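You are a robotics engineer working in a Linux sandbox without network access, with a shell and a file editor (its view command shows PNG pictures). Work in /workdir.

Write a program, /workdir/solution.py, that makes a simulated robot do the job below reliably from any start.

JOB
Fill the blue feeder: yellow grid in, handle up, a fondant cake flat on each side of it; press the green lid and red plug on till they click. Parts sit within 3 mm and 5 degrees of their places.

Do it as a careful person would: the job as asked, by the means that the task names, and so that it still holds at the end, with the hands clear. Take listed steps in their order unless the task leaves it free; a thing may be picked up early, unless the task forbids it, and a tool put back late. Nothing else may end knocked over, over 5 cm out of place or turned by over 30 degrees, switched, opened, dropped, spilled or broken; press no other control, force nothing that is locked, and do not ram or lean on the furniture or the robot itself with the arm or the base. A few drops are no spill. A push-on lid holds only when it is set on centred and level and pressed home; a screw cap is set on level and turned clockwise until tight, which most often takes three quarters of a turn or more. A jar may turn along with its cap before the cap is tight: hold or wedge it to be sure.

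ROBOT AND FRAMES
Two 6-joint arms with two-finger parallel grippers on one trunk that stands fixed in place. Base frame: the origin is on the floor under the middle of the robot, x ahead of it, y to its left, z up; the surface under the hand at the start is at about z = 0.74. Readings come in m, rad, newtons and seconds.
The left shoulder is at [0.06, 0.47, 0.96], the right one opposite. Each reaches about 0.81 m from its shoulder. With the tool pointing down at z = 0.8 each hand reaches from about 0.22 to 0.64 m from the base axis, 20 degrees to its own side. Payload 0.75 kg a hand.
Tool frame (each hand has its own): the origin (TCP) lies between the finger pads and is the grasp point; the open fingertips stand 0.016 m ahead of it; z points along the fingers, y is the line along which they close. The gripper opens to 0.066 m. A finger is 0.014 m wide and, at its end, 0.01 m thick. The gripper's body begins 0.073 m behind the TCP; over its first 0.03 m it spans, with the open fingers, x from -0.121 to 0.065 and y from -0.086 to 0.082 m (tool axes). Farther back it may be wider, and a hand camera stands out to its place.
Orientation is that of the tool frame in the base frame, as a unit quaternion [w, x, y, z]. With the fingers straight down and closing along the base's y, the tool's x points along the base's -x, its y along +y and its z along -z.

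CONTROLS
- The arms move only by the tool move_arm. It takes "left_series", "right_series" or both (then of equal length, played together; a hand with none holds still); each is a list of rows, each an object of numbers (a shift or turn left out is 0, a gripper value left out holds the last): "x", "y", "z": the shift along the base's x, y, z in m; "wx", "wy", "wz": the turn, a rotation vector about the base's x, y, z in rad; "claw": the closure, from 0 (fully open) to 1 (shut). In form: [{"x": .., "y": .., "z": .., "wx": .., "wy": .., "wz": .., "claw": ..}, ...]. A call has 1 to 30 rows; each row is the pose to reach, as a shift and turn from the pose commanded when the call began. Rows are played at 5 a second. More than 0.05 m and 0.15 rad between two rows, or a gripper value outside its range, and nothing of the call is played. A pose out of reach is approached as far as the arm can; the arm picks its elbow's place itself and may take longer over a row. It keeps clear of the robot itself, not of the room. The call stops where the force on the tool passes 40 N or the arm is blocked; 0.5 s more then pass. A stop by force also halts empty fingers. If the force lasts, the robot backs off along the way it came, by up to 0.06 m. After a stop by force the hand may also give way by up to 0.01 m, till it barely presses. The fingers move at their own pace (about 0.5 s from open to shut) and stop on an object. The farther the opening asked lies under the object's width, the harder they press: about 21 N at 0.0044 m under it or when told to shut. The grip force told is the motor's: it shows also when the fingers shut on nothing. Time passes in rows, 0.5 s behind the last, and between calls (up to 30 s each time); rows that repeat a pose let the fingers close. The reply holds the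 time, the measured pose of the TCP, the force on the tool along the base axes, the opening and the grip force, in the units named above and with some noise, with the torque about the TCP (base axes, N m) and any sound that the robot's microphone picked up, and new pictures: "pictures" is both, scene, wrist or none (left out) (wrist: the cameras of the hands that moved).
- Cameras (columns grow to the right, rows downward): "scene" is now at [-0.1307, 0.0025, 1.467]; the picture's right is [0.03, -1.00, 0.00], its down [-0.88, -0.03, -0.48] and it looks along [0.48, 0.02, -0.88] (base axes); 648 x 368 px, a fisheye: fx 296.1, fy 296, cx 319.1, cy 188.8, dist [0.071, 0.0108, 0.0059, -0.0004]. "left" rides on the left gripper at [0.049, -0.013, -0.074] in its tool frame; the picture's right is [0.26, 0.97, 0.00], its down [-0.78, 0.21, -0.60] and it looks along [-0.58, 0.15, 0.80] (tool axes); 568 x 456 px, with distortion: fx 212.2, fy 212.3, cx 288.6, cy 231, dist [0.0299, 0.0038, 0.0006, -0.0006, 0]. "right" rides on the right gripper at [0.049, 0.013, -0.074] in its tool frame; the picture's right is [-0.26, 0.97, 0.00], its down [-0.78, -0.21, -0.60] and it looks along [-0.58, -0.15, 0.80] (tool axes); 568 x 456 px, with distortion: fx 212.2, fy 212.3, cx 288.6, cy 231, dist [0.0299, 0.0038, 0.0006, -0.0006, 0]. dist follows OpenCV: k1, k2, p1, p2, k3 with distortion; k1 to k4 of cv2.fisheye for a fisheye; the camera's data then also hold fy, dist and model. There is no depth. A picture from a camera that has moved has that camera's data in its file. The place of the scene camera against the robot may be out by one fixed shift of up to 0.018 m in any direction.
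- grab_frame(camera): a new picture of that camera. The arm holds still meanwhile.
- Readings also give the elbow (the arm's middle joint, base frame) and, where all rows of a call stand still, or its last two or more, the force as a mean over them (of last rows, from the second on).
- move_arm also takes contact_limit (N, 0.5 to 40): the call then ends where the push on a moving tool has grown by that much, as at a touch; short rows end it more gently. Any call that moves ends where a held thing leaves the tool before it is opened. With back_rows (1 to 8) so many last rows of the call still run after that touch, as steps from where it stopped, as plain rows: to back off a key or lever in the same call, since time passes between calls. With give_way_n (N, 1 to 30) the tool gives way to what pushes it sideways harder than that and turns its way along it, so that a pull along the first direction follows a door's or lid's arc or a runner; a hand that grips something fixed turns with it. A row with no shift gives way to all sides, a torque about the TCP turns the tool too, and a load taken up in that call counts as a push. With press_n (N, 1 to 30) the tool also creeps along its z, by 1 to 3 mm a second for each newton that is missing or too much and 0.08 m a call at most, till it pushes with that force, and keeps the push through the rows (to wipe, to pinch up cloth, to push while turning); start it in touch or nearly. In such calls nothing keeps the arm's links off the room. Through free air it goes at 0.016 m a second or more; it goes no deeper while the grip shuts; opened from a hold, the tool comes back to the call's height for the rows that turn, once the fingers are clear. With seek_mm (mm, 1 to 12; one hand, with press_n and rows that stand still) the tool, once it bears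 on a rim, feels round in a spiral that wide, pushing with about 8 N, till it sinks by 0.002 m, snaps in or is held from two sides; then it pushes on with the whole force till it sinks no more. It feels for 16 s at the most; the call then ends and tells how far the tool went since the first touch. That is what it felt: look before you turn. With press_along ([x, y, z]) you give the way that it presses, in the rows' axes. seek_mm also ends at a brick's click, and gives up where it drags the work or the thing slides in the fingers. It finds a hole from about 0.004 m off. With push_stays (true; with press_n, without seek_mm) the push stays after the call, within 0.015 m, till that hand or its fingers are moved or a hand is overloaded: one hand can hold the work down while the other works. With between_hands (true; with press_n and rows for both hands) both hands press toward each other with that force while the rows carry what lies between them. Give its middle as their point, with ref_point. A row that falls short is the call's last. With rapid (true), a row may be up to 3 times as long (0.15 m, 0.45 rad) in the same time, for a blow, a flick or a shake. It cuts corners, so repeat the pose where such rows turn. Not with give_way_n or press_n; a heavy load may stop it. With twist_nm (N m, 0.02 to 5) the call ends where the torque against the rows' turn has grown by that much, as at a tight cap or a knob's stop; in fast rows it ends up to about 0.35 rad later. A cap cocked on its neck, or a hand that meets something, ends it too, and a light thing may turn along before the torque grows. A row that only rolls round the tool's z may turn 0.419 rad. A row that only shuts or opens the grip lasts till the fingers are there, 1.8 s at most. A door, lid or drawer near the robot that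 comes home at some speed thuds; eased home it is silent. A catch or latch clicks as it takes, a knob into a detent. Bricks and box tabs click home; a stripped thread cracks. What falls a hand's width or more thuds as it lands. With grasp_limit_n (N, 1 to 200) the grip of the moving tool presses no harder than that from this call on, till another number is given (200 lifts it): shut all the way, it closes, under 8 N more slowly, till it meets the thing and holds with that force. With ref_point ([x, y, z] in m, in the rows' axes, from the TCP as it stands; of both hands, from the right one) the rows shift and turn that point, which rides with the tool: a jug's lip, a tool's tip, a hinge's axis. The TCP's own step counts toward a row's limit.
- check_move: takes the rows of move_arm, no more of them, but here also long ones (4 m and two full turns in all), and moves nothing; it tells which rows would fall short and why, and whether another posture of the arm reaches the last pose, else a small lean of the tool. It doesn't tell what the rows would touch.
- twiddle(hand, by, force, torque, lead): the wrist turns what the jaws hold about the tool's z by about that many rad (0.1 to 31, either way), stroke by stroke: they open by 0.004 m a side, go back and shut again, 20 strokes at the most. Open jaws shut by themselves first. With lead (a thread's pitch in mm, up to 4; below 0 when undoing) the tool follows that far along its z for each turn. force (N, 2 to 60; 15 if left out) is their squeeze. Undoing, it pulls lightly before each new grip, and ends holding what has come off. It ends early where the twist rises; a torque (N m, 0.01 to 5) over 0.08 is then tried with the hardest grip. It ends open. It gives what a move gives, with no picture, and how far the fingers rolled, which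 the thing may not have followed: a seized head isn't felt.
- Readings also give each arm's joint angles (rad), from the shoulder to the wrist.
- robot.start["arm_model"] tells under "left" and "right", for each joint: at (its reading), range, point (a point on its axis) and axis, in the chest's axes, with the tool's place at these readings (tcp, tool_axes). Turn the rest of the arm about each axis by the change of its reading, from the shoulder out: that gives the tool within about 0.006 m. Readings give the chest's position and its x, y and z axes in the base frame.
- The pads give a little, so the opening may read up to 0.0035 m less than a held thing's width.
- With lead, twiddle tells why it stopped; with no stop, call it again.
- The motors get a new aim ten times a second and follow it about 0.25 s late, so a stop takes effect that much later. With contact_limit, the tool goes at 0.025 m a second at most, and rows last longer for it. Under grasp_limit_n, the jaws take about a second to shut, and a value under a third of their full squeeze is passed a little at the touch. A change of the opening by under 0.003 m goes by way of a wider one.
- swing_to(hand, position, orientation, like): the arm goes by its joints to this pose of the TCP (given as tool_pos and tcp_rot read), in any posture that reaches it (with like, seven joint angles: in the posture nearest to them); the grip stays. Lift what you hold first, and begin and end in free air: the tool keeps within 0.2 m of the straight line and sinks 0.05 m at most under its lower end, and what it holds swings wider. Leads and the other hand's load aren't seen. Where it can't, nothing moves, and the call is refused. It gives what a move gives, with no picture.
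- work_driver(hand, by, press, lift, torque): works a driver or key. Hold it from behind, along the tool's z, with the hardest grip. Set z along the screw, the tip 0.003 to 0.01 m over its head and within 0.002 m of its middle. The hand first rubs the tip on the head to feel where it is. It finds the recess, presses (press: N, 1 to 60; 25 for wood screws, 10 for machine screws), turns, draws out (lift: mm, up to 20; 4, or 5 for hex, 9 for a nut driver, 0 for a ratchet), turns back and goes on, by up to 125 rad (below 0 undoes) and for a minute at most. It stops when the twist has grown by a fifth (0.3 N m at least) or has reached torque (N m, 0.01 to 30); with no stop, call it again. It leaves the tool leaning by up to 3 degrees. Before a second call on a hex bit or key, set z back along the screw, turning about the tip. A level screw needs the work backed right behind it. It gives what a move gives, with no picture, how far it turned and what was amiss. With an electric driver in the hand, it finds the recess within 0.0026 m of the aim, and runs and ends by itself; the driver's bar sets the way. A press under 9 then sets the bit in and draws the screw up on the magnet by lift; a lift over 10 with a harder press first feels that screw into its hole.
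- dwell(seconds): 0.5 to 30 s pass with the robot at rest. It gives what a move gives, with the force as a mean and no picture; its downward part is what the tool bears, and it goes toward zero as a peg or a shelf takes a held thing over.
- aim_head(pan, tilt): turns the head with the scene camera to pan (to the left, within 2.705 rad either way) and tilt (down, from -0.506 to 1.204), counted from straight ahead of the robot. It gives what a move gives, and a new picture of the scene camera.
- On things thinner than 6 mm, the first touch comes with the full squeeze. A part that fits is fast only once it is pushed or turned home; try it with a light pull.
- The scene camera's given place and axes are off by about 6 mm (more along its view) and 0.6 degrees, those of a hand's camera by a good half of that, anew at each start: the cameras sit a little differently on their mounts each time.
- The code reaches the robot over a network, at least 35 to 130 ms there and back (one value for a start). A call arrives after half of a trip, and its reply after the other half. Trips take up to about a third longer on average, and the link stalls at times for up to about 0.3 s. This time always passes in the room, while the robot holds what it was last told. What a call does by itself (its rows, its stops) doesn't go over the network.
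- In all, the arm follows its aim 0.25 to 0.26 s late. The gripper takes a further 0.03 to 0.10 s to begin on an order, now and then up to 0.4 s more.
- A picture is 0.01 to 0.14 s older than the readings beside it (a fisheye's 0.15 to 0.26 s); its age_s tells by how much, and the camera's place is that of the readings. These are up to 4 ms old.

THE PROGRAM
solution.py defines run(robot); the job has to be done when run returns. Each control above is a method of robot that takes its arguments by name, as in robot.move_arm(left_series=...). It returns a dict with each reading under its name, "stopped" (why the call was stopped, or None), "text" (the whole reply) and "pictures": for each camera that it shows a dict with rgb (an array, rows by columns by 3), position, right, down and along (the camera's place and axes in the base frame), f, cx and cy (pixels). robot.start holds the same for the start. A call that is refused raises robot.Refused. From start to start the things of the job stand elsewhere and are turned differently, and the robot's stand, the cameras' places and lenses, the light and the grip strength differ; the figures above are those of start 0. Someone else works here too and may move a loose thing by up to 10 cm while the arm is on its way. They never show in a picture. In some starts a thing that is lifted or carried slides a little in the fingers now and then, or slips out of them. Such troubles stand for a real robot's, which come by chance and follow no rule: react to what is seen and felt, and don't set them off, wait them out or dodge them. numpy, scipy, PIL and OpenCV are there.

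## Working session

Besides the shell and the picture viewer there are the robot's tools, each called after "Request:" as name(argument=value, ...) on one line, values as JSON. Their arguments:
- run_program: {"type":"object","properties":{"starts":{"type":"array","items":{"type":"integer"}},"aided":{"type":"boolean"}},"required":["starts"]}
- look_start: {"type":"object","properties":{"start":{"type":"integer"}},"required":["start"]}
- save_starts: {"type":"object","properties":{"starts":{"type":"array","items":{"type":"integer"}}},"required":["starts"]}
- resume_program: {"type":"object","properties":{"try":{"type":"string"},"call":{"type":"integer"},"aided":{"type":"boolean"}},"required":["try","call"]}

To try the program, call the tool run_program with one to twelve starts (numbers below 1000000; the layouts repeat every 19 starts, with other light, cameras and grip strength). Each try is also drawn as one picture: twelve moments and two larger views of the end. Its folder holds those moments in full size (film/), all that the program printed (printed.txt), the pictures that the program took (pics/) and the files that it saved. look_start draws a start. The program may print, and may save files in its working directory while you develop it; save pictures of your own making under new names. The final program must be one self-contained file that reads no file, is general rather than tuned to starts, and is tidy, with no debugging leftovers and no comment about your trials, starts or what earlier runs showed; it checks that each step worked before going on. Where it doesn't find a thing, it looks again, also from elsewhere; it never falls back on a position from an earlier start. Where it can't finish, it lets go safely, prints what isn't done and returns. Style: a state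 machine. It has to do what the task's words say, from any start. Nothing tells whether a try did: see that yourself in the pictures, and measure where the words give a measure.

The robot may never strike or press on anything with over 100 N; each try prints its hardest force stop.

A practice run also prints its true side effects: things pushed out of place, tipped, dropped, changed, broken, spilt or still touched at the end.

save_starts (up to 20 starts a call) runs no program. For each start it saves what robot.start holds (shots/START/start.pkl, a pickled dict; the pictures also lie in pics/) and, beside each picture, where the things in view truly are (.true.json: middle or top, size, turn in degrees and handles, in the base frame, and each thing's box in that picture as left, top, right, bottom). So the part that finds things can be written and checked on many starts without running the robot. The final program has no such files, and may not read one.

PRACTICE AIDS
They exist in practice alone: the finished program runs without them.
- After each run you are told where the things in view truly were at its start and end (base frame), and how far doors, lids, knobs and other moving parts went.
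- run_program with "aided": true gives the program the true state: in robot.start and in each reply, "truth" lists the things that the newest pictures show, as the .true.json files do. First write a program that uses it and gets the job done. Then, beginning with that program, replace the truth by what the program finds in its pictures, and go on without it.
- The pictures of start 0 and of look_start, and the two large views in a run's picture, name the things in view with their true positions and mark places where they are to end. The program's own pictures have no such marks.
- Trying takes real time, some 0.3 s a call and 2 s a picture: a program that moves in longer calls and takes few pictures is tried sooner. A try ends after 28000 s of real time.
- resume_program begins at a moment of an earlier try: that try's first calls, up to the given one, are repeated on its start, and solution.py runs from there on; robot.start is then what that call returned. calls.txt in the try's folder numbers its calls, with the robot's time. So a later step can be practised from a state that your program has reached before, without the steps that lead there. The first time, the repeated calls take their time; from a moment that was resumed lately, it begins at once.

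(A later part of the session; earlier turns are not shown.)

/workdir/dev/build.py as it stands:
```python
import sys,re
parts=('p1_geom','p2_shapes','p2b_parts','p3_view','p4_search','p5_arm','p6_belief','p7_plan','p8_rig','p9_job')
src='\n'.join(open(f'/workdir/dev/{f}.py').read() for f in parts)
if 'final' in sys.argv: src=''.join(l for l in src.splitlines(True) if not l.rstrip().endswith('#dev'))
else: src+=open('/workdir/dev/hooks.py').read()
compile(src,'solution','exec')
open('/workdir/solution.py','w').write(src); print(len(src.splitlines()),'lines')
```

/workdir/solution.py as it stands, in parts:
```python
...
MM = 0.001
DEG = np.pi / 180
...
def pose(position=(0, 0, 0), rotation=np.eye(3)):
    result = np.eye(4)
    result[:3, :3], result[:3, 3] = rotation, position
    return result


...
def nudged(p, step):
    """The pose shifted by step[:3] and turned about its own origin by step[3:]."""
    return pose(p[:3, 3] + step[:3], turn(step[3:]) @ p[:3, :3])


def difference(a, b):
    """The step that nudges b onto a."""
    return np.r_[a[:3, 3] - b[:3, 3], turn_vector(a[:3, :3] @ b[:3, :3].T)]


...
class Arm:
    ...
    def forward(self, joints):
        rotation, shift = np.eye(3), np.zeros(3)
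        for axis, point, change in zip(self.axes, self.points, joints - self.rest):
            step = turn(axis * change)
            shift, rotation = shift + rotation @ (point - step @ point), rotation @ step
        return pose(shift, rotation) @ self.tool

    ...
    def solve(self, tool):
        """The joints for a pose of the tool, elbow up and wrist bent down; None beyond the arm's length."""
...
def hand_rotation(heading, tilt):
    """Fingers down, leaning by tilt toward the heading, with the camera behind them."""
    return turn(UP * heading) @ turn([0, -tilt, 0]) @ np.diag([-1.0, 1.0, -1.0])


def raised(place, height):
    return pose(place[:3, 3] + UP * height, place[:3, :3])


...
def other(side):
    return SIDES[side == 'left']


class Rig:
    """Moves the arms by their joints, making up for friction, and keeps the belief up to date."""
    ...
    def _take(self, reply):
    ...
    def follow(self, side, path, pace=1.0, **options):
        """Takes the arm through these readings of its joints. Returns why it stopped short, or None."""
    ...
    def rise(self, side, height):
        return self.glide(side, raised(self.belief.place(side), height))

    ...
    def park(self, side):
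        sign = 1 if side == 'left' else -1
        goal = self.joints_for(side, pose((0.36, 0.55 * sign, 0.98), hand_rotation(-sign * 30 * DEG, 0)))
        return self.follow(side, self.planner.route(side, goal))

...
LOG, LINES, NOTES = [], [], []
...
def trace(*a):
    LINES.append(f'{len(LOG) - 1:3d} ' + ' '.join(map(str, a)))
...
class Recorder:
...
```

```bash
cd /workdir && grep -v "stops so far" runs/005_start0/trace.txt | cut -c1-220; cat dev/x1.py; ls runs/005_start0 runs/007_start0; cat runs/007_start0/trace.txt | cut -c1-200 | head -70
```

```text
  0 == survey 
  4 == choose 
  4 plan grid left 4.4 tilt 0
  4 == approach grid
  9    see l:grid 0.26/111/-1  l:feed -  s:grid 0.86/161/2  s:feed 0.91/234/3
 11    see l:grid 0.98/375/3
 14    see l:grid 0.95/325/0
 14 grip error [-1.1 0.7 -0.3 0.3 0.1 -0.0]
 14 == grasp grid
 15 width 0.003
 17    see l:grid 0.97/319/0  s:grid 0.88/122/1
 17 in hand [0.6 -0.1 -0.6 0.2 0.2 -0.2]
 17 == carry grid
 22 STOPPED stopped in row 19 (right hand): the arm was blocked (hand on the other arm); the commanded pose is now the measured one
 23    see l:grid 0.98/318/0  l:feed 0.11/2/-1  r:grid 0.89/39/4  r:feed 0.90/55/2  s:grid 0.77/83/0  s:feed 0.81/110/1
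 23 in hand [0.6 -0.0 -0.6 0.3 0.2 -0.2]
 23 == align grid
 25    see l:grid 0.96/326/1  l:feed 0.86/56/2  r:grid 0.85/29/1  r:feed 0.89/42/0  s:grid 0.79/117/1  s:feed 0.85/90/0
 25 offset [-6.3 8.4 8.7 0.4 0.1 1.8]
 27    see l:grid 0.96/324/0  l:feed 0.90/78/3  r:grid 0.85/29/3  r:feed 0.89/42/2  s:grid 0.72/106/1  s:feed 0.85/91/0
 27 offset [-2.0 6.7 1.4 0.4 -0.7 2.2]
 29    see l:grid 0.97/326/0  l:feed 0.85/40/0  r:grid 0.84/26/6  r:feed 0.89/44/3  s:grid 0.68/106/0  s:feed 0.85/83/0
 29 offset [-4.7 3.6 -0.2 -0.4 0.2 1.6]
 31    see l:grid 0.97/326/0  l:feed 0.88/71/2  r:grid 0.85/29/3  r:feed 0.89/43/3  s:grid 0.71/109/2  s:feed 0.84/86/0
 31 offset [-4.6 6.2 -0.7 0.1 0.4 1.1]
 33    see l:grid 0.97/325/0  l:feed 0.85/67/2  r:grid 0.86/30/2  r:feed 0.89/43/2  s:grid 0.79/120/1  s:feed 0.82/81/0
 33 offset [-3.1 4.9 -2.4 0.1 -0.1 1.2]
 34 == lower grid
 36    see l:grid 0.89/264/308  l:feed 0.94/139/286  r:grid -  r:feed 0.89/40/1  s:grid 0.52/32/0  s:feed 0.72/108/3
 36 offset [0.9 -0.6 35.4 -0.8 2.6 0.0]
 38    see l:grid 0.87/233/0  l:feed 0.50/65/-1  r:grid -  r:feed 0.00/0/-1  s:grid 0.10/15/-1  s:feed 0.22/23/-1
 38 offset [19.5 -20.0 3.5 0.3 -0.7 -4.8] clicks 0
 38 == release grid
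 41    see l:feed 0.73/120/246  l:grid 0.38/97/-1  r:feed -  r:grid -  s:feed 0.81/104/7  s:grid 0.00/2/-1
 41 FINAL offset grid [19.3 -20.1 3.0 0.3 -0.6 -4.8] clicks 0
 41 == choose grid
 41 plan first cake left 1.3 tilt 0
 41 == approach first cake
 47    see l:firs 0.87/86/4  l:feed -  s:firs 0.86/149/1  s:feed 0.81/149/5
 49    see l:firs 0.82/81/10
 52    see l:firs 0.81/80/2
 52 grip error [0.4 0.2 0.7 -0.1 0.1 0.3]
 52 == grasp first cake
 53 width 0.0415
 55    see l:firs 0.83/74/1  s:firs 0.76/106/0
 55 in hand [0.0 0.2 1.2 0.1 -1.0 0.7]
 55 == carry first cake
 60    see l:firs 0.81/60/1  l:feed 0.85/96/1  r:firs 0.83/82/16  r:feed 0.91/205/22  s:firs 0.78/65/5  s:feed 0.84/111/3
 60 in hand [0.1 0.9 1.2 -1.4 -0.8 0.2]
 60 == align first cake
 62    see l:firs 0.82/61/3  l:feed 0.88/97/3  r:firs 0.81/91/22  r:feed 0.92/197/3  s:firs 0.67/44/4  s:feed 0.77/84/1
 62 offset [-0.8 -1.1 1.9 -0.4 -0.3 -0.5]
 64    see l:firs 0.80/59/3  l:feed 0.87/92/2  r:firs 0.78/93/22  r:feed 0.92/198/3  s:firs 0.67/45/3  s:feed 0.79/89/2
 64 offset [-1.0 0.0 -1.5 -0.3 -0.2 -0.1]
 66    see l:firs 0.79/60/6  l:feed 0.86/75/3  r:firs 0.73/81/17  r:feed 0.94/200/1  s:firs 0.59/44/4  s:feed 0.77/87/1
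 66 offset [0.1 -1.0 -0.4 -0.3 0.1 0.2]
 68    see l:firs 0.79/59/6  l:feed 0.87/94/2  r:firs 0.74/82/20  r:feed 0.95/225/6  s:firs 0.70/50/2  s:feed 0.78/88/1
 68 offset [-1.4 0.2 0.6 -0.0 -0.1 -0.2]
 70    see l:firs 0.83/63/6  l:feed 0.86/79/5  r:firs 0.69/78/17  r:feed 0.94/196/4  s:firs 0.58/44/2  s:feed 0.74/85/2
 70 offset [0.8 0.0 0.0 -0.1 0.1 0.1]
 71 == lower first cake
 73    see l:firs 0.67/50/37  l:feed 0.89/108/2  r:firs 0.87/86/50  r:feed 0.95/205/0  s:firs 0.50/39/-1  s:feed 0.80/83/1
 73 offset [-1.5 -1.6 35.7 -0.6 1.4 -1.7]
 75    see l:firs 0.73/54/15  l:feed 0.79/130/20  r:firs 0.46/66/-1  r:feed 0.94/215/9  s:firs 0.35/16/-1  s:feed 0.72/85/1
 75 offset [1.8 1.8 11.8 2.3 -2.5 1.8] clicks 0
 75 == release first cake
 78    see l:feed 0.82/210/32  l:firs 0.58/43/7  r:feed 0.92/218/1  r:firs 0.34/36/-1  s:feed 0.77/110/2  s:firs 0.64/26/1
 78 FINAL offset first cake [2.8 4.6 9.3 0.4 -3.4 -0.3] clicks 0
 78 == choose first cake
 78 plan second cake left 1.3 tilt 0
 78 == approach second cake
 83    see l:seco 0.83/82/3  l:feed -  s:seco 0.73/133/2  s:feed 0.81/151/3
 85    see l:seco 0.71/70/8
 88    see l:seco 0.86/85/3
 88 grip error [-1.6 0.2 -1.4 -0.3 0.4 -0.2]
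 89 grip error [3.1 -0.2 1.7 0.3 -0.4 -0.1]
 89 == grasp second cake
 90 width 0.0417
 92    see l:seco 0.80/70/1  s:seco 0.76/111/2
 92 in hand [2.7 -0.1 1.4 0.2 0.3 -0.0]
 92 == carry second cake
100    see l:seco 0.71/62/0  l:feed 0.52/109/3  r:seco 0.69/91/24  r:feed 0.89/163/4  s:seco 0.64/59/1  s:feed 0.79/104/1
100 in hand [2.6 0.8 1.5 -1.5 -0.2 0.1]
100 == align second cake
102    see l:seco 0.72/63/7  l:feed 0.70/115/1  r:seco 0.70/98/24  r:feed 0.94/157/8  s:seco 0.79/65/1  s:feed 0.79/98/1
102 offset [0.1 -2.5 -0.6 -0.5 -0.3 0.2]
104    see l:seco 0.76/66/10  l:feed 0.66/126/3  r:seco 0.71/100/26  r:feed 0.90/154/3  s:seco 0.73/58/1  s:feed 0.78/99/0
104 offset [-1.3 0.7 0.4 0.1 0.0 0.2]
106    see l:seco 0.76/65/9  l:feed 0.71/105/3  r:seco 0.67/94/27  r:feed 0.93/154/6  s:seco 0.68/55/1  s:feed 0.80/102/0
106 offset [0.1 0.5 -0.7 -0.3 -0.1 0.0]
106 == lower second cake
108    see l:seco 0.84/72/8  l:feed 0.70/120/2  r:seco 0.79/95/20  r:feed 0.87/139/2  s:seco 0.75/56/1  s:feed 0.79/101/0
108 offset [-0.9 0.1 37.7 0.2 0.2 0.1]
110    see l:seco 0.87/50/5  l:feed 0.91/126/12  r:seco 0.51/53/11  r:feed 0.91/171/10  s:seco 0.71/30/0  s:feed 0.76/110/1
110 offset [1.0 -1.0 14.4 1.1 -0.9 0.0] clicks 0
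110 == release second cake
113    see l:feed 0.79/187/4  l:seco 0.51/40/22  r:feed 0.89/200/2  r:seco 0.44/40/-1  s:feed 0.81/136/2  s:seco 0.44/22/-1
113 FINAL offset second cake [5.1 -0.9 7.6 -0.5 -3.1 1.7] clicks 0
113 == choose second cake
113 plan lid right 0.5 tilt -10
113 == approach lid
119    see r:lid 0.91/181/8  r:feed 0.92/149/6  s:lid 0.88/176/4  s:feed 0.85/166/3
121    see r:lid 0.91/189/2
124    see r:lid 0.87/153/4
124 grip error [2.8 1.2 2.1 0.2 -0.2 0.1]
125 grip error [-0.6 -1.2 0.0 -0.0 -0.0 0.0]
125 == grasp lid
126 width 0.0373
128    see r:lid 0.80/146/0  s:lid 0.80/113/2
128 in hand [-1.2 -0.0 -1.4 0.3 -0.4 -0.2]
128 == carry lid
134    see r:lid 0.79/148/1  r:feed -  l:lid 0.88/161/5  l:feed 0.91/126/31  s:lid 0.90/109/5  s:feed 0.81/66/1
134 in hand [-1.1 0.1 -1.0 0.0 -0.7 -0.2]
134 == align lid
136    see r:lid 0.83/154/0  r:feed -  l:lid 0.84/209/1  l:feed 0.85/91/1  s:lid 0.93/120/1  s:feed 0.82/33/0
136 offset [3.4 1.1 1.4 -0.1 -0.5 0.3]
138    see r:lid 0.83/151/0  r:feed -  l:lid 0.68/205/3  l:feed 0.94/87/1  s:lid 0.95/125/3  s:feed 0.84/27/0
138 offset [3.7 -0.4 -3.6 -0.1 -0.5 -0.0]
140    see r:lid 0.81/150/0  r:feed -  l:lid 0.89/201/4  l:feed 0.78/98/9  s:lid 0.95/125/2  s:feed 0.87/33/0
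140 offset [-2.8 1.3 3.4 0.1 0.7 -0.2]
142    see r:lid 0.81/147/0  r:feed -  l:lid 0.83/231/3  l:feed 0.94/87/2  s:lid 0.94/124/2  s:feed 0.84/27/0
142 offset [0.1 -1.0 -0.8 0.1 -0.3 0.4]
144    see r:lid 0.83/150/0  r:feed -  l:lid 0.87/218/1  l:feed 0.73/97/6  s:lid 0.94/121/0  s:feed 0.82/33/0
144 offset [-0.5 0.4 1.9 -0.1 0.3 -0.4]
145 == lower lid
147    see r:lid 0.84/152/0  r:feed -  l:lid 0.88/242/2  l:feed 0.88/62/0  s:lid 0.95/129/1  s:feed 0.82/23/-1
147 offset [-0.1 0.3 1.0 -0.1 -0.1 -0.0] clicks 0
147 == press lid
148 PRESS t: 403.1
left_tool_pos: [0.3676, 0.1327, 0.8883]
left_tcp_rot: [0.191, 0.791, 0.475, -0.335]
left_contact_force: [-1.1, 0.4, 0.6]
left_mean force: [-1.29, 0.63, 1.11]
left_moment: [0.03, 0.02, -0.01]
left_width: 0.0445
left_grip_force: 0.0
left_joint angles: [0.515, 0.466, 0.0, 1.717, 0.892, 1.154, -2.011]
left_elbow: [0.2252, 0.3774, 1.201]
right_tool_pos: [0.307, 0.0438, 0.8216]
right_tcp_rot: [-0.094, 0.698, 0.708, 0.056]
right_contact_force: [-2.5, -5.1, 9.4]
right_mean force: [-2.63, -4.97, 9.73]
right_moment: [-0.12, 0.06, -0.02]
right_width: 0.0373
right_grip_force: 20.7
right_joint angles: [1.072, 0.806, 0.0, 1.134, 0.173, 1.045, 2.553]
right_elbow: [0.1826, -0.2454, 1.1253]
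right joints allow a turn about the tool's z of: [0.524, -5.585]
chest position: [-0.0001, -0.0002, 0.96]
chest axes: [[1.0, 0.0, 0.0001], [0.0, 1.0, 0.0001], [-0.0001, -0.0001, 1.0]]
head pan, tilt: [0.049, 0.949]
149    see r:lid 0.82/151/0  r:feed -  l:lid 0.88/247/1  l:feed 0.93/85/0  s:lid 0.91/116/1  s:feed 0.81/21/-1
149 offset [-0.6 0.4 0.9 -0.0 -0.1 -0.2] clicks 0
150 PRESS t: 409.5
left_tool_pos: [0.3676, 0.1327, 0.8881]
left_tcp_rot: [0.191, 0.791, 0.475, -0.336]
left_contact_force: [-0.8, 0.8, 2.2]
left_mean force: [-0.98, 0.57, 0.93]
left_moment: [0.03, -0.01, -0.03]
left_width: 0.0445
left_grip_force: 0.0
left_joint angles: [0.515, 0.466, 0.0, 1.717, 0.892, 1.154, -2.011]
left_elbow: [0.2252, 0.3774, 1.201]
right_tool_pos: [0.3081, 0.0461, 0.8209]
right_tcp_rot: [-0.095, 0.698, 0.707, 0.062]
right_contact_force: [-2.3, -4.3, 16.8]
right_mean force: [-2.38, -4.78, 15.45]
right_moment: [-0.29, 0.13, 0.07]
right_width: 0.0373
right_grip_force: 21.0
right_joint angles: [1.072, 0.808, 0.0, 1.134, 0.173, 1.031, 2.55]
right_elbow: [0.1828, -0.2446, 1.1229]
right joints allow a turn about the tool's z of: [0.524, -5.585]
chest position: [-0.0002, -0.0002, 0.96]
chest axes: [[1.0, 0.0, 0.0002], [0.0, 1.0, 0.0001], [-0.0002, -0.0001, 1.0]]
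head pan, tilt: [0.049, 0.949]
151    see r:lid 0.83/154/0  r:feed -  l:lid 0.90/250/1  l:feed 0.92/62/6  s:lid 0.95/127/1  s:feed 0.82/23/-1
151 offset [-0.7 0.5 0.8 0.1 -0.2 -0.1] clicks 0
152 PRESS t: 416.1
left_tool_pos: [0.3677, 0.1327, 0.8879]
left_tcp_rot: [0.191, 0.791, 0.475, -0.335]
left_contact_force: [-0.4, 0.2, 1.3]
left_mean force: [-0.86, 0.57, 0.68]
left_moment: [0.02, 0.01, 0.01]
left_width: 0.0445
left_grip_force: 0.1
left_joint angles: [0.515, 0.468, 0.0, 1.717, 0.892, 1.154, -2.011]
left_elbow: [0.2252, 0.3774, 1.201]
right_tool_pos: [0.3101, 0.0507, 0.8179]
right_tcp_rot: [-0.101, 0.696, 0.707, 0.075]
right_contact_force: [-4.9, -11.6, 27.7]
right_mean force: [-3.84, -8.41, 24.96]
right_moment: [-0.41, 0.58, 0.25]
right_width: 0.0373
right_grip_force: 20.8
right_joint angles: [1.07, 0.813, 0.0, 1.138, 0.183, 0.997, 2.539]
right_elbow: [0.1825, -0.2408, 1.1246]
right joints allow a turn about the tool's z of: [0.524, -5.585]
chest position: [-0.0003, -0.0003, 0.96]
chest axes: [[1.0, 0.0, 0.0003], [0.0, 1.0, 0.0002], [-0.0003, -0.0002, 1.0]]
head pan, tilt: [0.049, 0.949]
heard: snap
153    see r:lid 0.85/158/2  r:feed -  l:lid 0.88/253/4  l:feed 0.93/74/29  s:lid 0.93/117/1  s:feed 0.81/21/-1
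153 offset [0.1 0.2 -0.2 -0.1 -0.2 -0.1] clicks 0
153 == release lid
156    see r:feed -  r:lid 0.85/142/12  l:feed 0.91/63/8  l:lid 0.90/265/3  s:feed 0.81/21/-1  s:lid 0.92/160/1
156 FINAL offset lid [0.1 0.1 0.1 -0.2 -0.2 -0.2] clicks 0
156 == choose lid
156 plan plug right 0.6 tilt 10
156 == approach plug
159    see r:plug 0.91/75/3  r:lid -  s:plug 0.89/57/1  s:lid 0.97/193/2
161    see r:plug 0.89/77/2
164    see r:plug 0.90/77/4
164 grip error [3.1 3.3 2.7 0.4 -0.4 0.2]
165 grip error [-2.2 -0.7 0.1 0.1 0.2 -0.1]
165 == grasp plug
166 width 0.029
168    see r:plug 0.71/56/0  s:plug 0.00/0/-1
168 in hand [0.6 -0.3 -0.3 0.5 -1.2 -0.3]
168 == carry plug
177    see r:plug 0.80/56/1  r:lid 0.92/141/3  l:plug -  l:lid 0.79/38/2  s:plug 0.80/27/0  s:lid 0.91/138/1
177 in hand [0.8 -0.2 -0.5 0.1 -0.8 -0.3]
177 == align plug
179    see r:plug 0.70/48/0  r:lid 0.94/133/1  l:plug -  l:lid 0.83/38/2  s:plug 0.75/15/-1  s:lid 0.90/111/1
179 offset [0.3 -1.1 0.1 -0.4 0.2 -0.0]
181    see r:plug 0.80/56/0  r:lid 0.93/139/4  l:plug -  l:lid 0.83/39/2  s:plug 0.67/14/-1  s:lid 0.91/113/1
181 offset [0.8 -0.5 -2.1 -0.3 0.3 -0.0]
183    see r:plug 0.69/47/1  r:lid 0.89/131/5  l:plug -  l:lid 0.84/38/1  s:plug 0.71/20/-1  s:lid 0.92/115/0
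183 offset [-0.7 1.6 4.6 0.1 0.1 0.0]
185    see r:plug 0.78/56/0  r:lid 0.93/132/0  l:plug -  l:lid 0.88/42/3  s:plug 0.59/10/-1  s:lid 0.88/112/0
185 offset [0.1 -0.5 -1.9 -0.2 0.3 -0.0]
187    see r:plug 0.69/51/1  r:lid 0.90/134/4  l:plug -  l:lid 0.83/38/0  s:plug 0.74/21/-1  s:lid 0.90/113/0
187 offset [-0.9 2.8 2.9 0.1 -0.2 0.0]
188 == lower plug
190    see r:plug 0.79/58/0  r:lid 0.93/135/1  l:plug -  l:lid 0.86/43/1  s:plug 0.71/12/-1  s:lid 0.91/103/0
190 offset [-0.4 0.2 3.3 -0.2 0.2 -0.0] clicks 0
190 == press plug
191 PRESS t: 507.8
left_tool_pos: [0.3139, 0.1882, 0.9439]
left_tcp_rot: [0.223, 0.051, 0.958, 0.176]
left_contact_force: [0.0, 1.0, 1.0]
left_mean force: [-0.35, 0.95, 0.76]
left_moment: [0.15, -0.02, 0.04]
left_width: 0.0445
left_grip_force: 0.1
left_joint angles: [1.122, 0.183, 0.0, 1.847, -0.593, 1.278, 1.239]
left_elbow: [0.1098, 0.3677, 1.2434]
right_tool_pos: [0.3087, 0.0533, 0.8365]
right_tcp_rot: [0.063, -0.434, 0.896, 0.066]
right_contact_force: [-0.7, -0.6, 11.0]
right_mean force: [-1.02, -1.68, 9.9]
right_moment: [-0.19, 0.17, 0.05]
right_width: 0.0287
right_grip_force: 21.2
right_joint angles: [1.119, 0.806, 0.0, 1.075, 0.03, 1.08, 0.206]
right_elbow: [0.1742, -0.2389, 1.122]
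right joints allow a turn about the tool's z of: [2.793, -3.142]
chest position: [-0.0001, -0.0002, 0.96]
chest axes: [[1.0, 0.0, 0.0002], [0.0, 1.0, 0.0001], [-0.0002, -0.0001, 1.0]]
head pan, tilt: [0.049, 0.949]
heard: snap
192    see r:plug 0.75/37/0  r:lid 0.92/138/3  l:plug -  l:lid 0.88/45/1  s:plug 0.63/15/-1  s:lid 0.90/102/1
192 offset [-0.2 0.0 -0.8 -0.6 1.1 -0.0] clicks 0
193 PRESS t: 513.9
left_tool_pos: [0.3137, 0.188, 0.9437]
left_tcp_rot: [0.223, 0.051, 0.958, 0.175]
left_contact_force: [0.2, 0.7, 1.0]
left_mean force: [-0.29, 0.95, 0.59]
left_moment: [0.1, -0.04, 0.03]
left_width: 0.0445
left_grip_force: 0.1
left_joint angles: [1.124, 0.183, 0.0, 1.847, -0.593, 1.276, 1.239]
left_elbow: [0.1098, 0.3677, 1.2434]
right_tool_pos: [0.3103, 0.0556, 0.8364]
right_tcp_rot: [0.069, -0.434, 0.896, 0.071]
right_contact_force: [-3.7, -6.8, 15.9]
right_mean force: [-2.7, -4.67, 15.91]
right_moment: [-0.18, 0.05, 0.02]
right_width: 0.0287
right_grip_force: 20.6
right_joint angles: [1.119, 0.806, 0.0, 1.077, 0.03, 1.063, 0.204]
right_elbow: [0.1742, -0.2389, 1.122]
right joints allow a turn about the tool's z of: [2.793, -3.142]
chest position: [-0.0002, -0.0002, 0.96]
chest axes: [[1.0, 0.0, 0.0002], [0.0, 1.0, 0.0002], [-0.0002, -0.0002, 1.0]]
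head pan, tilt: [0.049, 0.949]
194    see r:plug 0.68/38/0  r:lid 0.93/137/8  l:plug -  l:lid 0.89/47/0  s:plug 0.00/0/-1  s:lid 0.85/101/1
194 offset [-0.4 0.1 -1.1 -0.8 1.0 -0.0] clicks 0
195 PRESS t: 520.0
left_tool_pos: [0.3136, 0.1879, 0.9435]
left_tcp_rot: [0.222, 0.052, 0.958, 0.175]
left_contact_force: [0.1, 0.6, 0.3]
left_mean force: [-0.23, 0.71, 0.54]
left_moment: [0.06, 0.0, 0.03]
left_width: 0.0445
left_grip_force: 0.0
left_joint angles: [1.124, 0.183, 0.0, 1.847, -0.593, 1.276, 1.239]
left_elbow: [0.1098, 0.3677, 1.2434]
right_tool_pos: [0.3134, 0.061, 0.8334]
right_tcp_rot: [0.083, -0.434, 0.893, 0.08]
right_contact_force: [-4.6, -9.4, 26.9]
right_mean force: [-3.03, -6.11, 25.48]
right_moment: [-0.15, 0.06, 0.0]
right_width: 0.0287
right_grip_force: 20.9
right_joint angles: [1.117, 0.812, 0.0, 1.084, 0.028, 1.016, 0.199]
right_elbow: [0.1719, -0.2353, 1.1235]
right joints allow a turn about the tool's z of: [2.793, -3.142]
chest position: [-0.0003, -0.0003, 0.96]
chest axes: [[1.0, 0.0, 0.0004], [0.0, 1.0, 0.0002], [-0.0004, -0.0002, 1.0]]
head pan, tilt: [0.049, 0.949]
196    see r:plug 0.67/39/2  r:lid 0.69/95/30  l:plug -  l:lid 0.89/50/12  s:plug 0.00/1/-1  s:lid 0.77/94/1
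196 offset [-2.1 0.6 -2.1 -0.3 1.3 0.0] clicks 0
196 == release plug
199    see r:lid 0.82/147/19  r:plug 0.88/54/3  l:lid 0.88/45/10  l:plug -  s:lid 0.77/58/1  s:plug 0.00/0/-1
199 FINAL offset plug [-1.4 0.6 -1.8 -0.2 2.0 0.0] clicks 0
199 == choose plug
199 == finish plug

def run(robot):
    robot=Recorder(robot)
    rig=Rig(robot); side='left'; arm=rig.arms[side]
    np.set_printoptions(precision=1,formatter={'float':'{:5.1f}'.format},linewidth=200)
    st={'C':arm.forward(arm.joints)}
    def go(rows,tag,**kw):
        rows=[np.r_[r,np.zeros(6-len(r))]*1e-3 for r in rows]
        rep=rig._take(robot.move_arm(left_series=[dict(zip(('x','y','z','wx','wy','wz'),map(float,r))) for r in rows],**kw))
        st['C']=nudged(st['C'],rows[-1]); q=rep['left_tcp_rot']
        rd=pose(rep['left_tool_pos'],Rotation.from_quat([*q[1:],q[0]]).as_matrix())
        trace(tag,difference(rd,st['C'])*1e3,'fk',difference(arm.forward(arm.joints),rd)[:3]*1e3,rep['left_contact_force'],rep['t'])
    z=lambda *a:[(0,0,v) for v in a]
    try:
        rig.park('right')
        P=pose((0.48,0.03,0.90),hand_rotation(-np.pi/2,30*DEG))
        d=difference(P,st['C'])*1e3
        go([d*k/28 for k in range(1,29)],'move')
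        for k in range(6): go(z(20,40,20,0),'fast')
        for k in range(6): go(z(20,40,20,0,0,0),'fasthold')
        for k in range(6): go(z(20,40,20,10,4,1,0,0),'ease')
        for k in range(8): go(z(-0.5),'z.5')
        for k in range(8): go(z(-3),'z3')
        for k in range(8): go([(0.5,0,-3)],'x.5z3')
        go(z(20,40,60,80,60,50),'up')
        for k in range(8): go([(0,0,-3,0,0,3)],'z3wz')
        for k in range(8): go([(0.3,0,0)],'x.3')
        for k in range(8): go([(0,-0.3,0)],'y.3')
        for k in range(6): go(z(-2,-4,-6),'zlim',contact_limit=30)
    finally:
        open('trace.txt','w').write('\n'.join(LINES)+'\n')
runs/005_start0:
calls.txt
film
film.png
log.pkl
pics
printed.txt
solution.py
trace.txt

runs/007_start0:
calls.txt
film
film.png
pics
printed.txt
solution.py
trace.txt
  3 move [ -0.5   5.1  -5.0   0.0  17.9   1.1] fk [ -0.0   0.2  -0.5] [-11.0, 8.6, 0.9] 16.0
  4 fast [ -0.3   1.4  -0.5  -5.8  11.3  -1.6] fk [  0.1  -0.1   0.3] [3.1, -1.8, 2.6] 17.4
  5 fast [  0.1   1.1   0.4  -7.5   9.6  -2.6] fk [ -0.2   0.0  -0.2] [0.8, -1.0, 4.0] 18.9
  6 fast [  0.1   0.9   0.4  -7.2   9.2  -3.9] fk [  0.4  -0.3   1.1] [2.1, -0.2, 3.3] 20.3
  7 fast [ -0.4   1.5  -1.3  -5.8  14.0  -2.3] fk [  0.2  -0.2   1.1] [2.7, -1.9, 2.8] 21.7
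  8 fast [  0.5   0.9   0.2  -7.2   9.9  -1.2] fk [  0.1  -0.3   0.2] [1.8, -1.1, 4.0] 23.1
  9 fast [ -0.2   1.3  -2.2  -4.4  12.7  -1.9] fk [  0.2   0.0   0.3] [2.2, -1.1, 2.8] 24.5
 10 fasthold [ -0.2   1.3  -1.5  -5.8  14.0  -2.3] fk [ -0.1   0.0   0.1] [3.0, -2.9, 2.8] 26.3
 11 fasthold [ -0.3   1.2  -1.3  -4.4  11.9  -4.7] fk [  0.1  -0.0   0.3] [1.5, -2.6, 3.2] 28.1
 12 fasthold [  0.0   1.2  -1.5  -4.4  12.7  -1.9] fk [  0.0  -0.0   0.2] [1.9, -1.3, 2.9] 30.0
 13 fasthold [  0.2   1.0  -0.7  -4.4  11.9  -4.7] fk [ -0.4   0.2  -0.3] [2.3, -2.1, 3.7] 31.8
 14 fasthold [ -0.3   1.3  -2.5  -4.4  11.9  -4.7] fk [  0.1  -0.3   0.7] [1.7, -1.9, 3.4] 33.6
 15 fasthold [ -0.2   1.3  -1.7  -4.4  11.9  -4.7] fk [  0.2  -0.1   0.4] [1.9, -2.3, 3.1] 35.4
 16 ease [ -0.6   1.6  -2.4  -5.8  13.3  -5.0] fk [  0.1  -0.4   0.6] [-0.8, -0.1, 1.9] 37.6
 17 ease [  0.1   1.2  -1.6  -4.4  12.7  -1.9] fk [ -0.3  -0.0   0.6] [2.3, -2.0, 4.1] 39.8
 18 ease [ -0.6   1.8  -2.8  -4.1  13.0  -0.6] fk [  0.3   0.4   0.1] [2.6, -2.2, 2.8] 42.0
 19 ease [ -0.9   2.4  -3.5  -4.4  15.4  -2.7] fk [  0.1  -0.2   0.2] [4.4, -3.5, 3.3] 44.3
 20 ease [ -0.6   2.2  -3.0  -3.1  14.0  -2.3] fk [  0.1  -0.1  -0.2] [2.5, -2.6, 3.0] 46.5
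 21 ease [  0.2   1.4  -1.3  -7.2  12.7  -1.9] fk [  0.4   0.0   0.4] [2.8, -3.1, 3.8] 48.7
 22 z.5 [  0.2   1.4  -1.0  -7.2   9.9  -1.2] fk [  0.2   0.2   0.2] [1.6, -1.0, 3.1] 49.5
 23 z.5 [ -0.3   1.8  -2.5  -4.4  11.9  -4.7] fk [  0.2  -0.0   1.0] [3.1, -2.0, 3.0] 50.3
 24 z.5 [ -0.5   1.9  -2.5  -5.8  13.3  -5.0] fk [  0.4   0.0   0.9] [2.7, -2.0, 2.8] 51.1
 25 z.5 [ -0.4   1.7  -1.9  -5.8  11.3  -1.6] fk [  0.2   0.3  -0.4] [-1.6, 0.3, 2.6] 51.9
 26 z.5 [ -0.3   1.9  -2.5  -5.8  11.3  -1.6] fk [  0.2  -0.1   0.0] [2.6, -1.9, 2.7] 52.7
 27 z.5 [ -0.3   1.9  -2.3  -5.8  11.3  -1.6] fk [ -0.2   0.2  -0.4] [1.7, -2.2, 3.4] 53.6
 28 z.5 [ -0.4   2.0  -2.0  -5.8  14.0  -2.3] fk [ -0.1   0.1  -0.2] [2.1, -1.7, 2.4] 54.4
 29 z.5 [ -0.5   2.0  -1.6  -5.8  11.3  -1.6] fk [  0.0   0.1  -0.1] [-2.0, 1.4, 2.9] 55.2
 30 z3 [  0.2   1.7   0.1  -7.2   9.9  -1.2] fk [  0.0   0.1  -0.3] [0.5, -0.2, 4.3] 56.0
 31 z3 [  0.0   1.9   0.7  -7.2   9.9  -1.2] fk [ -0.1   0.1   0.1] [1.3, -0.6, 3.0] 56.8
 32 z3 [ -0.7   2.1   0.1  -7.2   9.9  -1.2] fk [  0.4  -0.1  -0.1] [1.4, -1.3, 3.9] 57.6
 33 z3 [ -0.5   2.0  -0.0  -7.5   9.6  -2.6] fk [  0.4   0.0   0.2] [0.8, -1.4, 4.4] 58.4
 34 z3 [ -0.7   1.9  -0.2  -7.5   9.6  -2.6] fk [  0.3   0.3   0.2] [1.0, -0.9, 3.9] 59.2
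 35 z3 [ -0.4   1.9  -0.1  -7.5   9.6  -2.6] fk [  0.1   0.0  -0.0] [2.2, -1.3, 3.1] 60.0
 36 z3 [ -0.4   1.8   0.3  -7.2   9.9  -1.2] fk [  0.3   0.2   0.1] [1.7, -1.5, 3.6] 60.9
 37 z3 [ -0.4   1.8   0.6  -8.9   8.2  -2.2] fk [  0.4   0.1   0.0] [1.2, -0.8, 3.8] 61.6
 38 x.5z3 [ -1.2   1.9  -2.7  -4.1  15.0  -4.0] fk [ -0.1  -0.4   0.6] [-5.7, 3.5, 2.6] 62.5
 39 x.5z3 [ -1.0   1.3  -0.5  -5.8  10.6  -4.3] fk [  0.1  -0.6   0.7] [0.7, -0.1, 4.7] 63.3
 40 x.5z3 [ -2.0   1.4  -1.5  -4.4  14.7  -5.4] fk [  0.0  -0.1  -0.1] [-2.7, 1.9, 3.4] 64.1
 41 x.5z3 [ -2.3   1.2  -1.8  -4.4  14.7  -5.4] fk [  0.2   0.1  -0.5] [-3.5, 3.2, 2.5] 64.9
 42 x.5z3 [ -2.1   0.7  -1.6  -5.8  13.3  -5.0] fk [  0.2   0.2  -0.3] [-1.8, 2.3, 3.0] 65.7
 43 x.5z3 [ -2.5   0.8  -2.5  -4.4  14.7  -5.4] fk [ -0.0   0.2  -0.4] [-4.4, 2.7, 3.0] 66.5
 44 x.5z3 [ -2.4   1.6  -4.0   0.0  19.1  -5.1] fk [  0.8   0.1   0.7] [-7.0, 4.5, 2.5] 67.3
 45 x.5z3 [ -2.9   1.4  -4.0   0.0  19.1  -5.1] fk [  0.4   0.3   0.9] [-8.1, 6.9, 3.0] 68.1
 46 up [ -0.9   0.3  -5.1  -2.7  16.4  -4.4] fk [  0.1   0.1  -0.6] [5.7, -3.0, 1.5] 70.0
 47 z3wz [ -1.3   0.9  -5.5  -2.7  16.4  -7.4] fk [  0.0   0.0  -0.4] [5.8, -3.9, 1.7] 70.8
 48 z3wz [ -1.5   1.0  -4.3  -4.5  14.6 -11.4] fk [  0.2  -0.1  -0.5] [3.5, -3.4, 2.7] 71.6
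 49 z3wz [ -1.6   1.2  -2.7  -4.1  16.5  -7.6] fk [  0.1  -0.2  -0.4] [0.4, 0.1, 2.4] 72.7
 50 z3wz [ -1.4   1.4  -2.4  -1.5  19.9  -8.6] fk [  0.2  -0.2   0.4] [-3.8, 3.5, 2.6] 73.5
 51 z3wz [ -0.2   1.6  -3.8  -3.2  11.5  -4.9] fk [  0.2  -0.1   0.1] [2.7, -2.6, 3.9] 74.3
 52 z3wz [ -0.3   1.3  -1.4  -4.5   9.4 -10.3] fk [  0.1   0.1   0.3] [0.2, -0.8, 3.7] 75.1
 53 z3wz [  0.4   1.5  -0.3  -5.9   9.4  -7.4] fk [ -0.1   0.0  -0.1] [1.9, -0.9, 2.2] 75.9
 54 z3wz [  0.8   1.5   0.7  -5.9   7.4  -7.0] fk [  0.1  -0.1   0.0] [1.9, -1.3, 3.5] 76.7
 55 x.3 [  0.4   1.6   0.4  -4.5   8.8  -7.3] fk [  0.2  -0.2   0.3] [1.1, -1.0, 3.8] 77.5
 56 x.3 [ -0.0   1.7   0.1  -4.5   8.8  -7.3] fk [  0.3  -0.3   0.6] [0.3, -0.2, 3.2] 78.5
 57 x.3 [ -0.3   1.8  -0.4  -4.5   8.8  -7.3] fk [  0.2  -0.3  -0.1] [1.0, 0.0, 3.5] 79.3
 58 x.3 [ -0.8   1.7  -0.7  -4.5   8.8  -7.3] fk [  0.0   0.1  -0.5] [-0.4, -0.2, 3.5] 80.1
 59 x.3 [ -1.1   1.9  -2.0  -2.8  10.6  -6.3] fk [ -0.1   0.0  -0.4] [-4.9, 3.1, 1.6] 80.9
 60 x.3 [ -1.4   1.9  -2.2  -1.5  11.9  -6.7] fk [ -0.1   0.0  -0.2] [-4.4, 3.3, 2.3] 81.7
 61 x.3 [ -1.7   1.9  -2.3  -1.5  11.9  -6.7] fk [ -0.1   0.0  -0.1] [-4.4, 3.9, 1.1] 82.5
 62 x.3 [ -2.0   1.8  -3.1  -1.5  11.9  -6.7] fk [  0.1  -0.1   0.2] [-8.7, 6.8, 1.3] 83.3
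 63 y.3 [ -2.0   2.1  -3.4  -1.5  11.9  -6.7] fk [  0.1  -0.1   0.5] [-7.4, 5.6, 2.0] 84.1
 64 y.3 [ -2.0   2.8  -4.5  -0.1  13.3  -7.1] fk [  0.1  -0.4   1.0] [-11.7, 8.3, 0.4] 84.9
 65 y.3 [ -1.9   3.0  -4.5  -0.1  13.3  -7.1] fk [  0.0  -0.4   0.1] [-11.3, 8.1, 0.8] 85.7
 66 y.3 [ -1.3   2.8  -4.0  -0.1  13.3  -7.1] fk [  0.3  -0.3   0.3] [-11.2, 9.0, 0.6] 86.5
 67 y.3 [ -1.3   3.0  -4.0  -0.1  13.3  -7.1] fk [  0.3  -0.2   0.3] [-10.9, 8.1, -0.2] 87.3
 68 y.3 [ -1.2   3.3  -4.0  -0.1  13.3  -7.1] fk [  0.2  -0.2   0.3] [-10.4, 7.6, 0.4] 88.1
 69 y.3 [ -1.2   3.5  -3.9  -0.1  13.3  -7.1] fk [  0.4  -0.3   0.5] [-9.7, 8.4, 0.3] 89.0
 70 y.3 [ -1.2   3.8  -4.4  -0.1  13.3  -7.1] fk [ -0.1  -0.0  -0.3] [-10.8, 8.4, 0.6] 89.8
 71 zlim [ -0.9   3.5  -2.7   4.3  15.1  -6.1] fk [ -0.1   0.4  -0.6] [-7.1, 6.0, 2.9] 91.0
 72 zlim [ -0.0   2.9  -0.1  -2.8   7.8  -5.6] fk [  0.2   0.1  -0.3] [1.2, 0.8, 2.9] 92.2
```

View /workdir/start0/pics/000_scene.png

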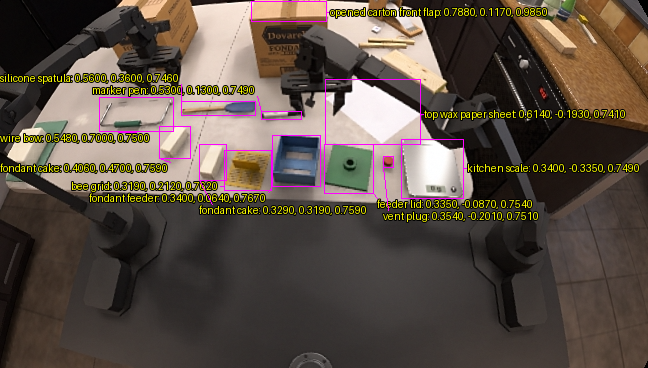

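```bash
cd /workdir && cat > dev/x2.py <<'EOF'

def run(robot):
    robot=Recorder(robot)
    rig=Rig(robot); rng=np.random.default_rng(1)
    np.set_printoptions(precision=1,formatter={'float':'{:5.1f}'.format},linewidth=200)
    try:
      for side,P in (('left',pose((0.48,0.03,0.88),hand_rotation(-np.pi/2,25*DEG))),('right',pose((0.33,0.05,0.84),hand_rotation(np.pi/2,-10*DEG)))):
        rig.park(other(side)); arm=rig.arms[side]
        rig.follow(side,[arm.solve(raised(P,0.08))])
        st={'C':arm.forward(arm.joints+arm.play)}
        def go(tools,**kw):
            rows=[difference(t,st['C']) for t in tools]
            rep=rig._take(robot.move_arm(**{side+'_series':[dict(zip(('x','y','z','wx','wy','wz'),map(float,r))) for r in rows]},**kw))
            st['C']=tools[-1]; st['R']=pose(rep['%s_tool_pos'%side],arm.forward(arm.joints)[:3,:3])
        go([raised(P,h) for h in (0.06,0.04,0.02,0)])
        SW=np.array([12,0,0,16,0,16])*1e-3
        def J(t,up,sw): return arm.forward(arm.solve(raised(t,up*MM))+SW*sw)
        kinds={'H1':[(20,0),(40,0),(20,0),(0,0)],
               'H2':[(20,.5),(40,1),(40,.5),(40,.15),(40,0),(20,0),(0,0)],
               'H3':[(20,.5),(40,1),(20,.5),(0,0)],
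               'H4':[(20,.5),(40,1),(40,1),(35,.8),(30,.6),(25,.4),(20,.3),(15,.2),(10,.1),(5,0),(0,0)],
               'H5':[(20,.5),(40,1),(40,-.7),(30,.45),(20,-.3),(12,.2),(6,-.1),(3,0),(0,0)]}
        for k,seq in kinds.items():
            res=[]
            for i in range(9):
                want=nudged(P,np.r_[rng.uniform(-1.5,1.5,2)*MM,0,rng.uniform(-.3,.3,2)*DEG,rng.uniform(-.7,.7)*DEG])
                c=nudged(st['C'],difference(want,st['R']))
                go([J(c,*s) for s in seq])
                e=difference(st['R'],want)*1e3; lag=(arm.joints-arm.solve(st['C']))*1e3
                trace(side,k,e,'lag',lag)
                if i: res.append(e)
            trace('RMS',side,k,np.sqrt(np.mean(np.square(res),0)))
        arm.play=arm.solve(st['C'])-arm.joints
        rig.rise(side,0.08)
    finally:
        open('trace.txt','w').write('\n'.join(LINES)+'\n')
EOF
python3 dev/build.py && cat dev/x2.py >> solution.py
```

```text
1262 lines
```

Request:
run_program(starts=[0], aided=true)

```text
start 0: the program crashed; ended at 119 s after 52 calls; force stops 0; side effects: none; picture: runs/008_start0/film.png
truly, at the start (base frame, m): fondant feeder middle [0.34, 0.064, 0.767], turned -94.0 degrees; bee grid middle [0.319, 0.212, 0.762], turned -97.0 degrees; fondant cake middle [0.406, 0.47, 0.759], turned 162.0 degrees; fondant cake middle [0.329, 0.319, 0.759], turned 171.0 degrees; feeder lid middle [0.335, -0.087, 0.754], turned -100.0 degrees; vent plug middle [0.354, -0.201, 0.751], turned 70.0 degrees; marker pen middle [0.53, 0.13, 0.749], turned -82.0 degrees; silicone spatula middle [0.56, 0.36, 0.746], turned -86.0 degrees; top wax paper sheet middle [0.614, -0.193, 0.741]; middle wax paper sheet middle [0.613, -0.195, 0.741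]; bottom wax paper sheet middle [0.612, -0.197, 0.74]; kitchen scale middle [0.34, -0.335, 0.749], turned -90.0 degrees; wire bow middle [0.548, 0.7, 0.75], turned -90.0 degrees; opened carton front flap middle [0.788, 0.117, 0.985], turned to -0.0 degrees (shut 0.0, open 150.0)
truly, at the end (base frame, m): fondant feeder middle [0.34, 0.064, 0.767], turned -94.0 degrees; bee grid middle [0.319, 0.212, 0.762], turned -97.0 degrees; fondant cake middle [0.406, 0.47, 0.759], turned 162.0 degrees; fondant cake middle [0.329, 0.319, 0.759], turned 171.0 degrees; feeder lid middle [0.335, -0.087, 0.754], turned -100.0 degrees; vent plug middle [0.354, -0.201, 0.751], turned 70.0 degrees; kitchen scale tare button middle [0.264, -0.39, 0.759], slid to -0.0 (shut 0.0, open 0.002); kitchen scale middle [0.34, -0.335, 0.749], turned -90.0 degrees; wire bow middle [0.548, 0.7, 0.75], turned -90.0 degrees; silicone spatula middle [0.56, 0.36, 0.746], turned -86.0 degrees
truly, parts that move: opened carton front flap turns from 0 (shut) to 150 (open) degrees: -0 at the start, -0 to -0 on the way, -0 at the end; opened carton left flap turns from 0 (shut) to 150 (open) degrees: -0 at the start, -0 to -0 on the way, -0 at the end; opened carton right flap turns from 0 (shut) to 150 (open) degrees: -0 at the start, -0 to -0 on the way, -0 at the end; kitchen scale tare button slides from 0 (shut) to 2 (open) mm: -0 at the start, -0 to -0 on the way, -0 at the end
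Traceback (most recent call last):
  File "solution.py", line 1271, in run
    rig.follow(side,[arm.solve(raised(P,0.08))])
    ~~~~~~~~~~^^^^^^^^^^^^^^^^^^^^^^^^^^^^^^^^^^
  File "solution.py", line 962, in follow
    change = goal - joints
             ~~~~~^~~~~~~~
TypeError: unsupported operand type(s) for -: 'NoneType' and 'float'
```

```bash
cd /workdir; cat runs/008_start0/trace.txt | cut -c1-200
```

```text
  5 left H1 [ -0.6  -2.2  -0.2  -3.2  -4.7  -2.1] lag [  2.9 -22.8   8.4  -5.7   0.7   6.1]
  6 left H1 [ -0.1   0.1   0.0   0.8   2.4  -2.6] lag [  2.8 -21.0   6.1  -4.4   4.4   4.1]
  7 left H1 [  0.7   1.1   1.2   2.7  -1.3   1.7] lag [  0.1 -23.0   4.4  -8.2   8.7   5.6]
  8 left H1 [  1.2   1.2  -2.5  -5.5   0.3   7.5] lag [ -3.4 -22.2  10.2  -2.7  -1.6   4.7]
  9 left H1 [ -0.2   0.8   1.3   4.6   1.1  -4.8] lag [ -2.7 -23.4  10.8  -5.6   4.0   2.9]
 10 left H1 [ -0.8  -0.4  -3.3   4.7   4.4   1.8] lag [ -1.6 -16.3   7.2  -7.9   5.6   7.5]
 11 left H1 [ -0.6  -0.3   1.6  -0.5  -0.1  -2.2] lag [ -0.9 -19.6   8.5  -7.3   7.7   6.4]
 12 left H1 [ -0.5  -1.5   2.2  -4.7  -9.0   1.9] lag [  1.8 -26.5  15.6  -9.0  -3.8   7.4]
 13 left H1 [ -0.5  -0.2  -4.3   0.6   5.7  -2.3] lag [  2.2 -19.3  13.4  -5.2  -2.9   4.9]
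 13 RMS left H1 [  0.7   0.9   2.4   3.6   4.2   3.6]
 14 left H2 [  0.6   1.3   2.5  -3.3  -1.5  -3.5] lag [ -0.8 -23.4  12.2  -2.2   1.4  -1.5]
 15 left H2 [  0.9  -0.6   1.3   2.3   2.1   4.2] lag [ -0.0 -20.7   7.2  -4.8   4.5   5.9]
 16 left H2 [ -1.3   0.5  -1.6   3.8   3.6  -1.7] lag [ -0.9 -20.0   9.8  -5.3   7.2   4.2]
 17 left H2 [  1.5  -2.2   2.1  -9.3  -2.4   0.9] lag [ -1.6 -15.8  -1.3   0.8   6.7   2.8]
 18 left H2 [ -1.5   1.6  -1.3   6.5  -1.7   2.3] lag [  2.7 -24.1  14.5  -6.6  -0.3   9.1]
 19 left H2 [ -0.7   0.5   2.1  -4.3   1.1  -5.3] lag [ -1.5 -29.0  17.2   0.2   3.6  -1.5]
 20 left H2 [ -0.5  -0.0  -1.0   2.2  -1.6   1.3] lag [  1.2 -29.1  20.1  -3.4  -0.4   2.2]
 21 left H2 [  0.6  -1.8  -0.1  -0.3  -1.6   2.6] lag [  2.3 -25.0  12.6  -5.6   0.1   7.0]
 22 left H2 [ -0.2   1.1  -2.8   6.0   2.9  -2.5] lag [  2.9 -20.8  12.6  -8.2   2.1   6.6]
 22 RMS left H2 [  1.0   1.3   1.7   5.1   2.3   2.9]
 23 left H3 [  1.0   0.6   2.1  -8.2   0.8   0.9] lag [ -1.6 -25.8  17.3   1.0  -0.2  -0.7]
 24 left H3 [  0.1   0.7   0.9   2.6  -0.0   3.0] lag [ -3.0 -25.6  12.7  -2.8   4.8   3.9]
 25 left H3 [ -2.1  -2.1  -0.1  -0.2  -2.7  -5.5] lag [  2.7 -27.4  20.8  -3.0  -3.4   1.0]
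 26 left H3 [  0.1  -0.3  -1.1  -0.1   1.0   0.1] lag [  2.1 -24.5  15.5  -2.5  -0.3   1.7]
 27 left H3 [  1.0   2.8  -5.0   2.3   1.5   3.5] lag [ -1.9 -22.2  27.3  -1.1 -10.9  -3.4]
 28 left H3 [  0.7  -1.6   3.7  -2.6   0.5   0.1] lag [ -0.7 -18.6   5.4  -2.1   4.6   4.3]
 29 left H3 [ -0.4  -0.2   0.2   1.6   0.7  -3.4] lag [ -0.0 -19.0   9.6  -1.8   3.5   0.7]
 30 left H3 [ -1.1   1.3  -3.4   4.2   1.8   1.9] lag [  0.2 -19.7  20.4  -3.5  -3.0   1.1]
 31 left H3 [  0.8  -1.3   1.8  -6.3  -3.7   2.5] lag [  0.2 -20.0  17.7  -0.9  -7.3   1.5]
 31 RMS left H3 [  1.0   1.5   2.6   3.1   1.9   3.0]
 32 left H4 [ -1.5  -0.1   3.3  -0.2  -0.5  -4.5] lag [  0.7 -27.0  19.3  -0.7  -1.4  -0.6]
 33 left H4 [  1.6  -0.7   0.7  -2.4   0.1  -0.3] lag [ -0.1 -21.0   5.7   0.4   4.9   0.3]
 34 left H4 [ -1.6   0.4  -1.0   1.3  -1.8   2.8] lag [  0.1 -30.0  26.6  -0.3  -7.9  -1.1]
 35 left H4 [  0.7   0.4   0.2   3.5   1.6  -3.6] lag [  0.3 -24.2  16.7  -2.5   0.2  -1.2]
 36 left H4 [ -0.9  -1.1  -1.7   0.3   3.1  -1.4] lag [  3.0 -20.8  15.1  -1.3   0.6   0.2]
 37 left H4 [  0.7   0.8   1.1   2.2  -1.4   3.1] lag [  0.9 -21.3  10.6  -5.3   5.2   4.0]
 38 left H4 [ -0.0  -0.4   0.0  -1.8  -0.4  -2.7] lag [  1.3 -22.1   8.6  -3.8   7.3   1.9]
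 39 left H4 [  0.6  -0.8   1.1  -2.9  -1.5   1.4] lag [  1.2 -21.4   7.9  -2.1   4.0   1.7]
 40 left H4 [ -0.5   0.5   0.2  -0.9  -2.7  -1.3] lag [  0.8 -24.9  13.3  -1.9   0.4  -1.7]
 40 RMS left H4 [  1.0   0.7   0.9   2.1   1.8   2.3]
 41 left H5 [  0.5   0.1  -0.1   0.2  -0.6   5.0] lag [  1.6 -24.2  13.1  -3.6  -2.6   4.0]
 42 left H5 [  0.8   0.7  -1.0   2.3   0.1   2.9] lag [ -1.4 -24.4  17.5  -5.1  -5.1   3.3]
 43 left H5 [ -0.4   0.4   1.5  -0.4  -0.5  -0.2] lag [ -1.5 -28.1  17.8  -5.3  -2.5   3.9]
 44 left H5 [  0.3   0.7  -0.9   0.8   2.9   0.2] lag [ -2.1 -26.0  16.4  -4.3  -0.3   4.1]
 45 left H5 [ -0.8  -0.7  -0.8   1.0  -0.8  -3.6] lag [  0.3 -25.1  18.4  -5.1  -2.7   2.0]
 46 left H5 [  0.3  -1.5   0.9  -3.6  -0.3  -0.5] lag [  1.8 -23.1  14.2  -2.4  -3.2   2.3]
 47 left H5 [  1.3   0.8   0.0   2.6  -2.3  -0.2] lag [ -1.6 -21.2   7.6  -6.2   2.1   1.4]
 48 left H5 [ -1.4   0.2   0.4  -1.3  -2.1   0.1] lag [  0.4 -27.5  20.4  -5.6  -7.1   0.1]
 49 left H5 [  0.2   0.4  -0.1   1.4   5.2   2.4] lag [ -2.2 -24.4  14.5  -4.2   0.3   2.4]
 49 RMS left H5 [  0.8   0.8   0.8   1.9   2.4   1.8]
```

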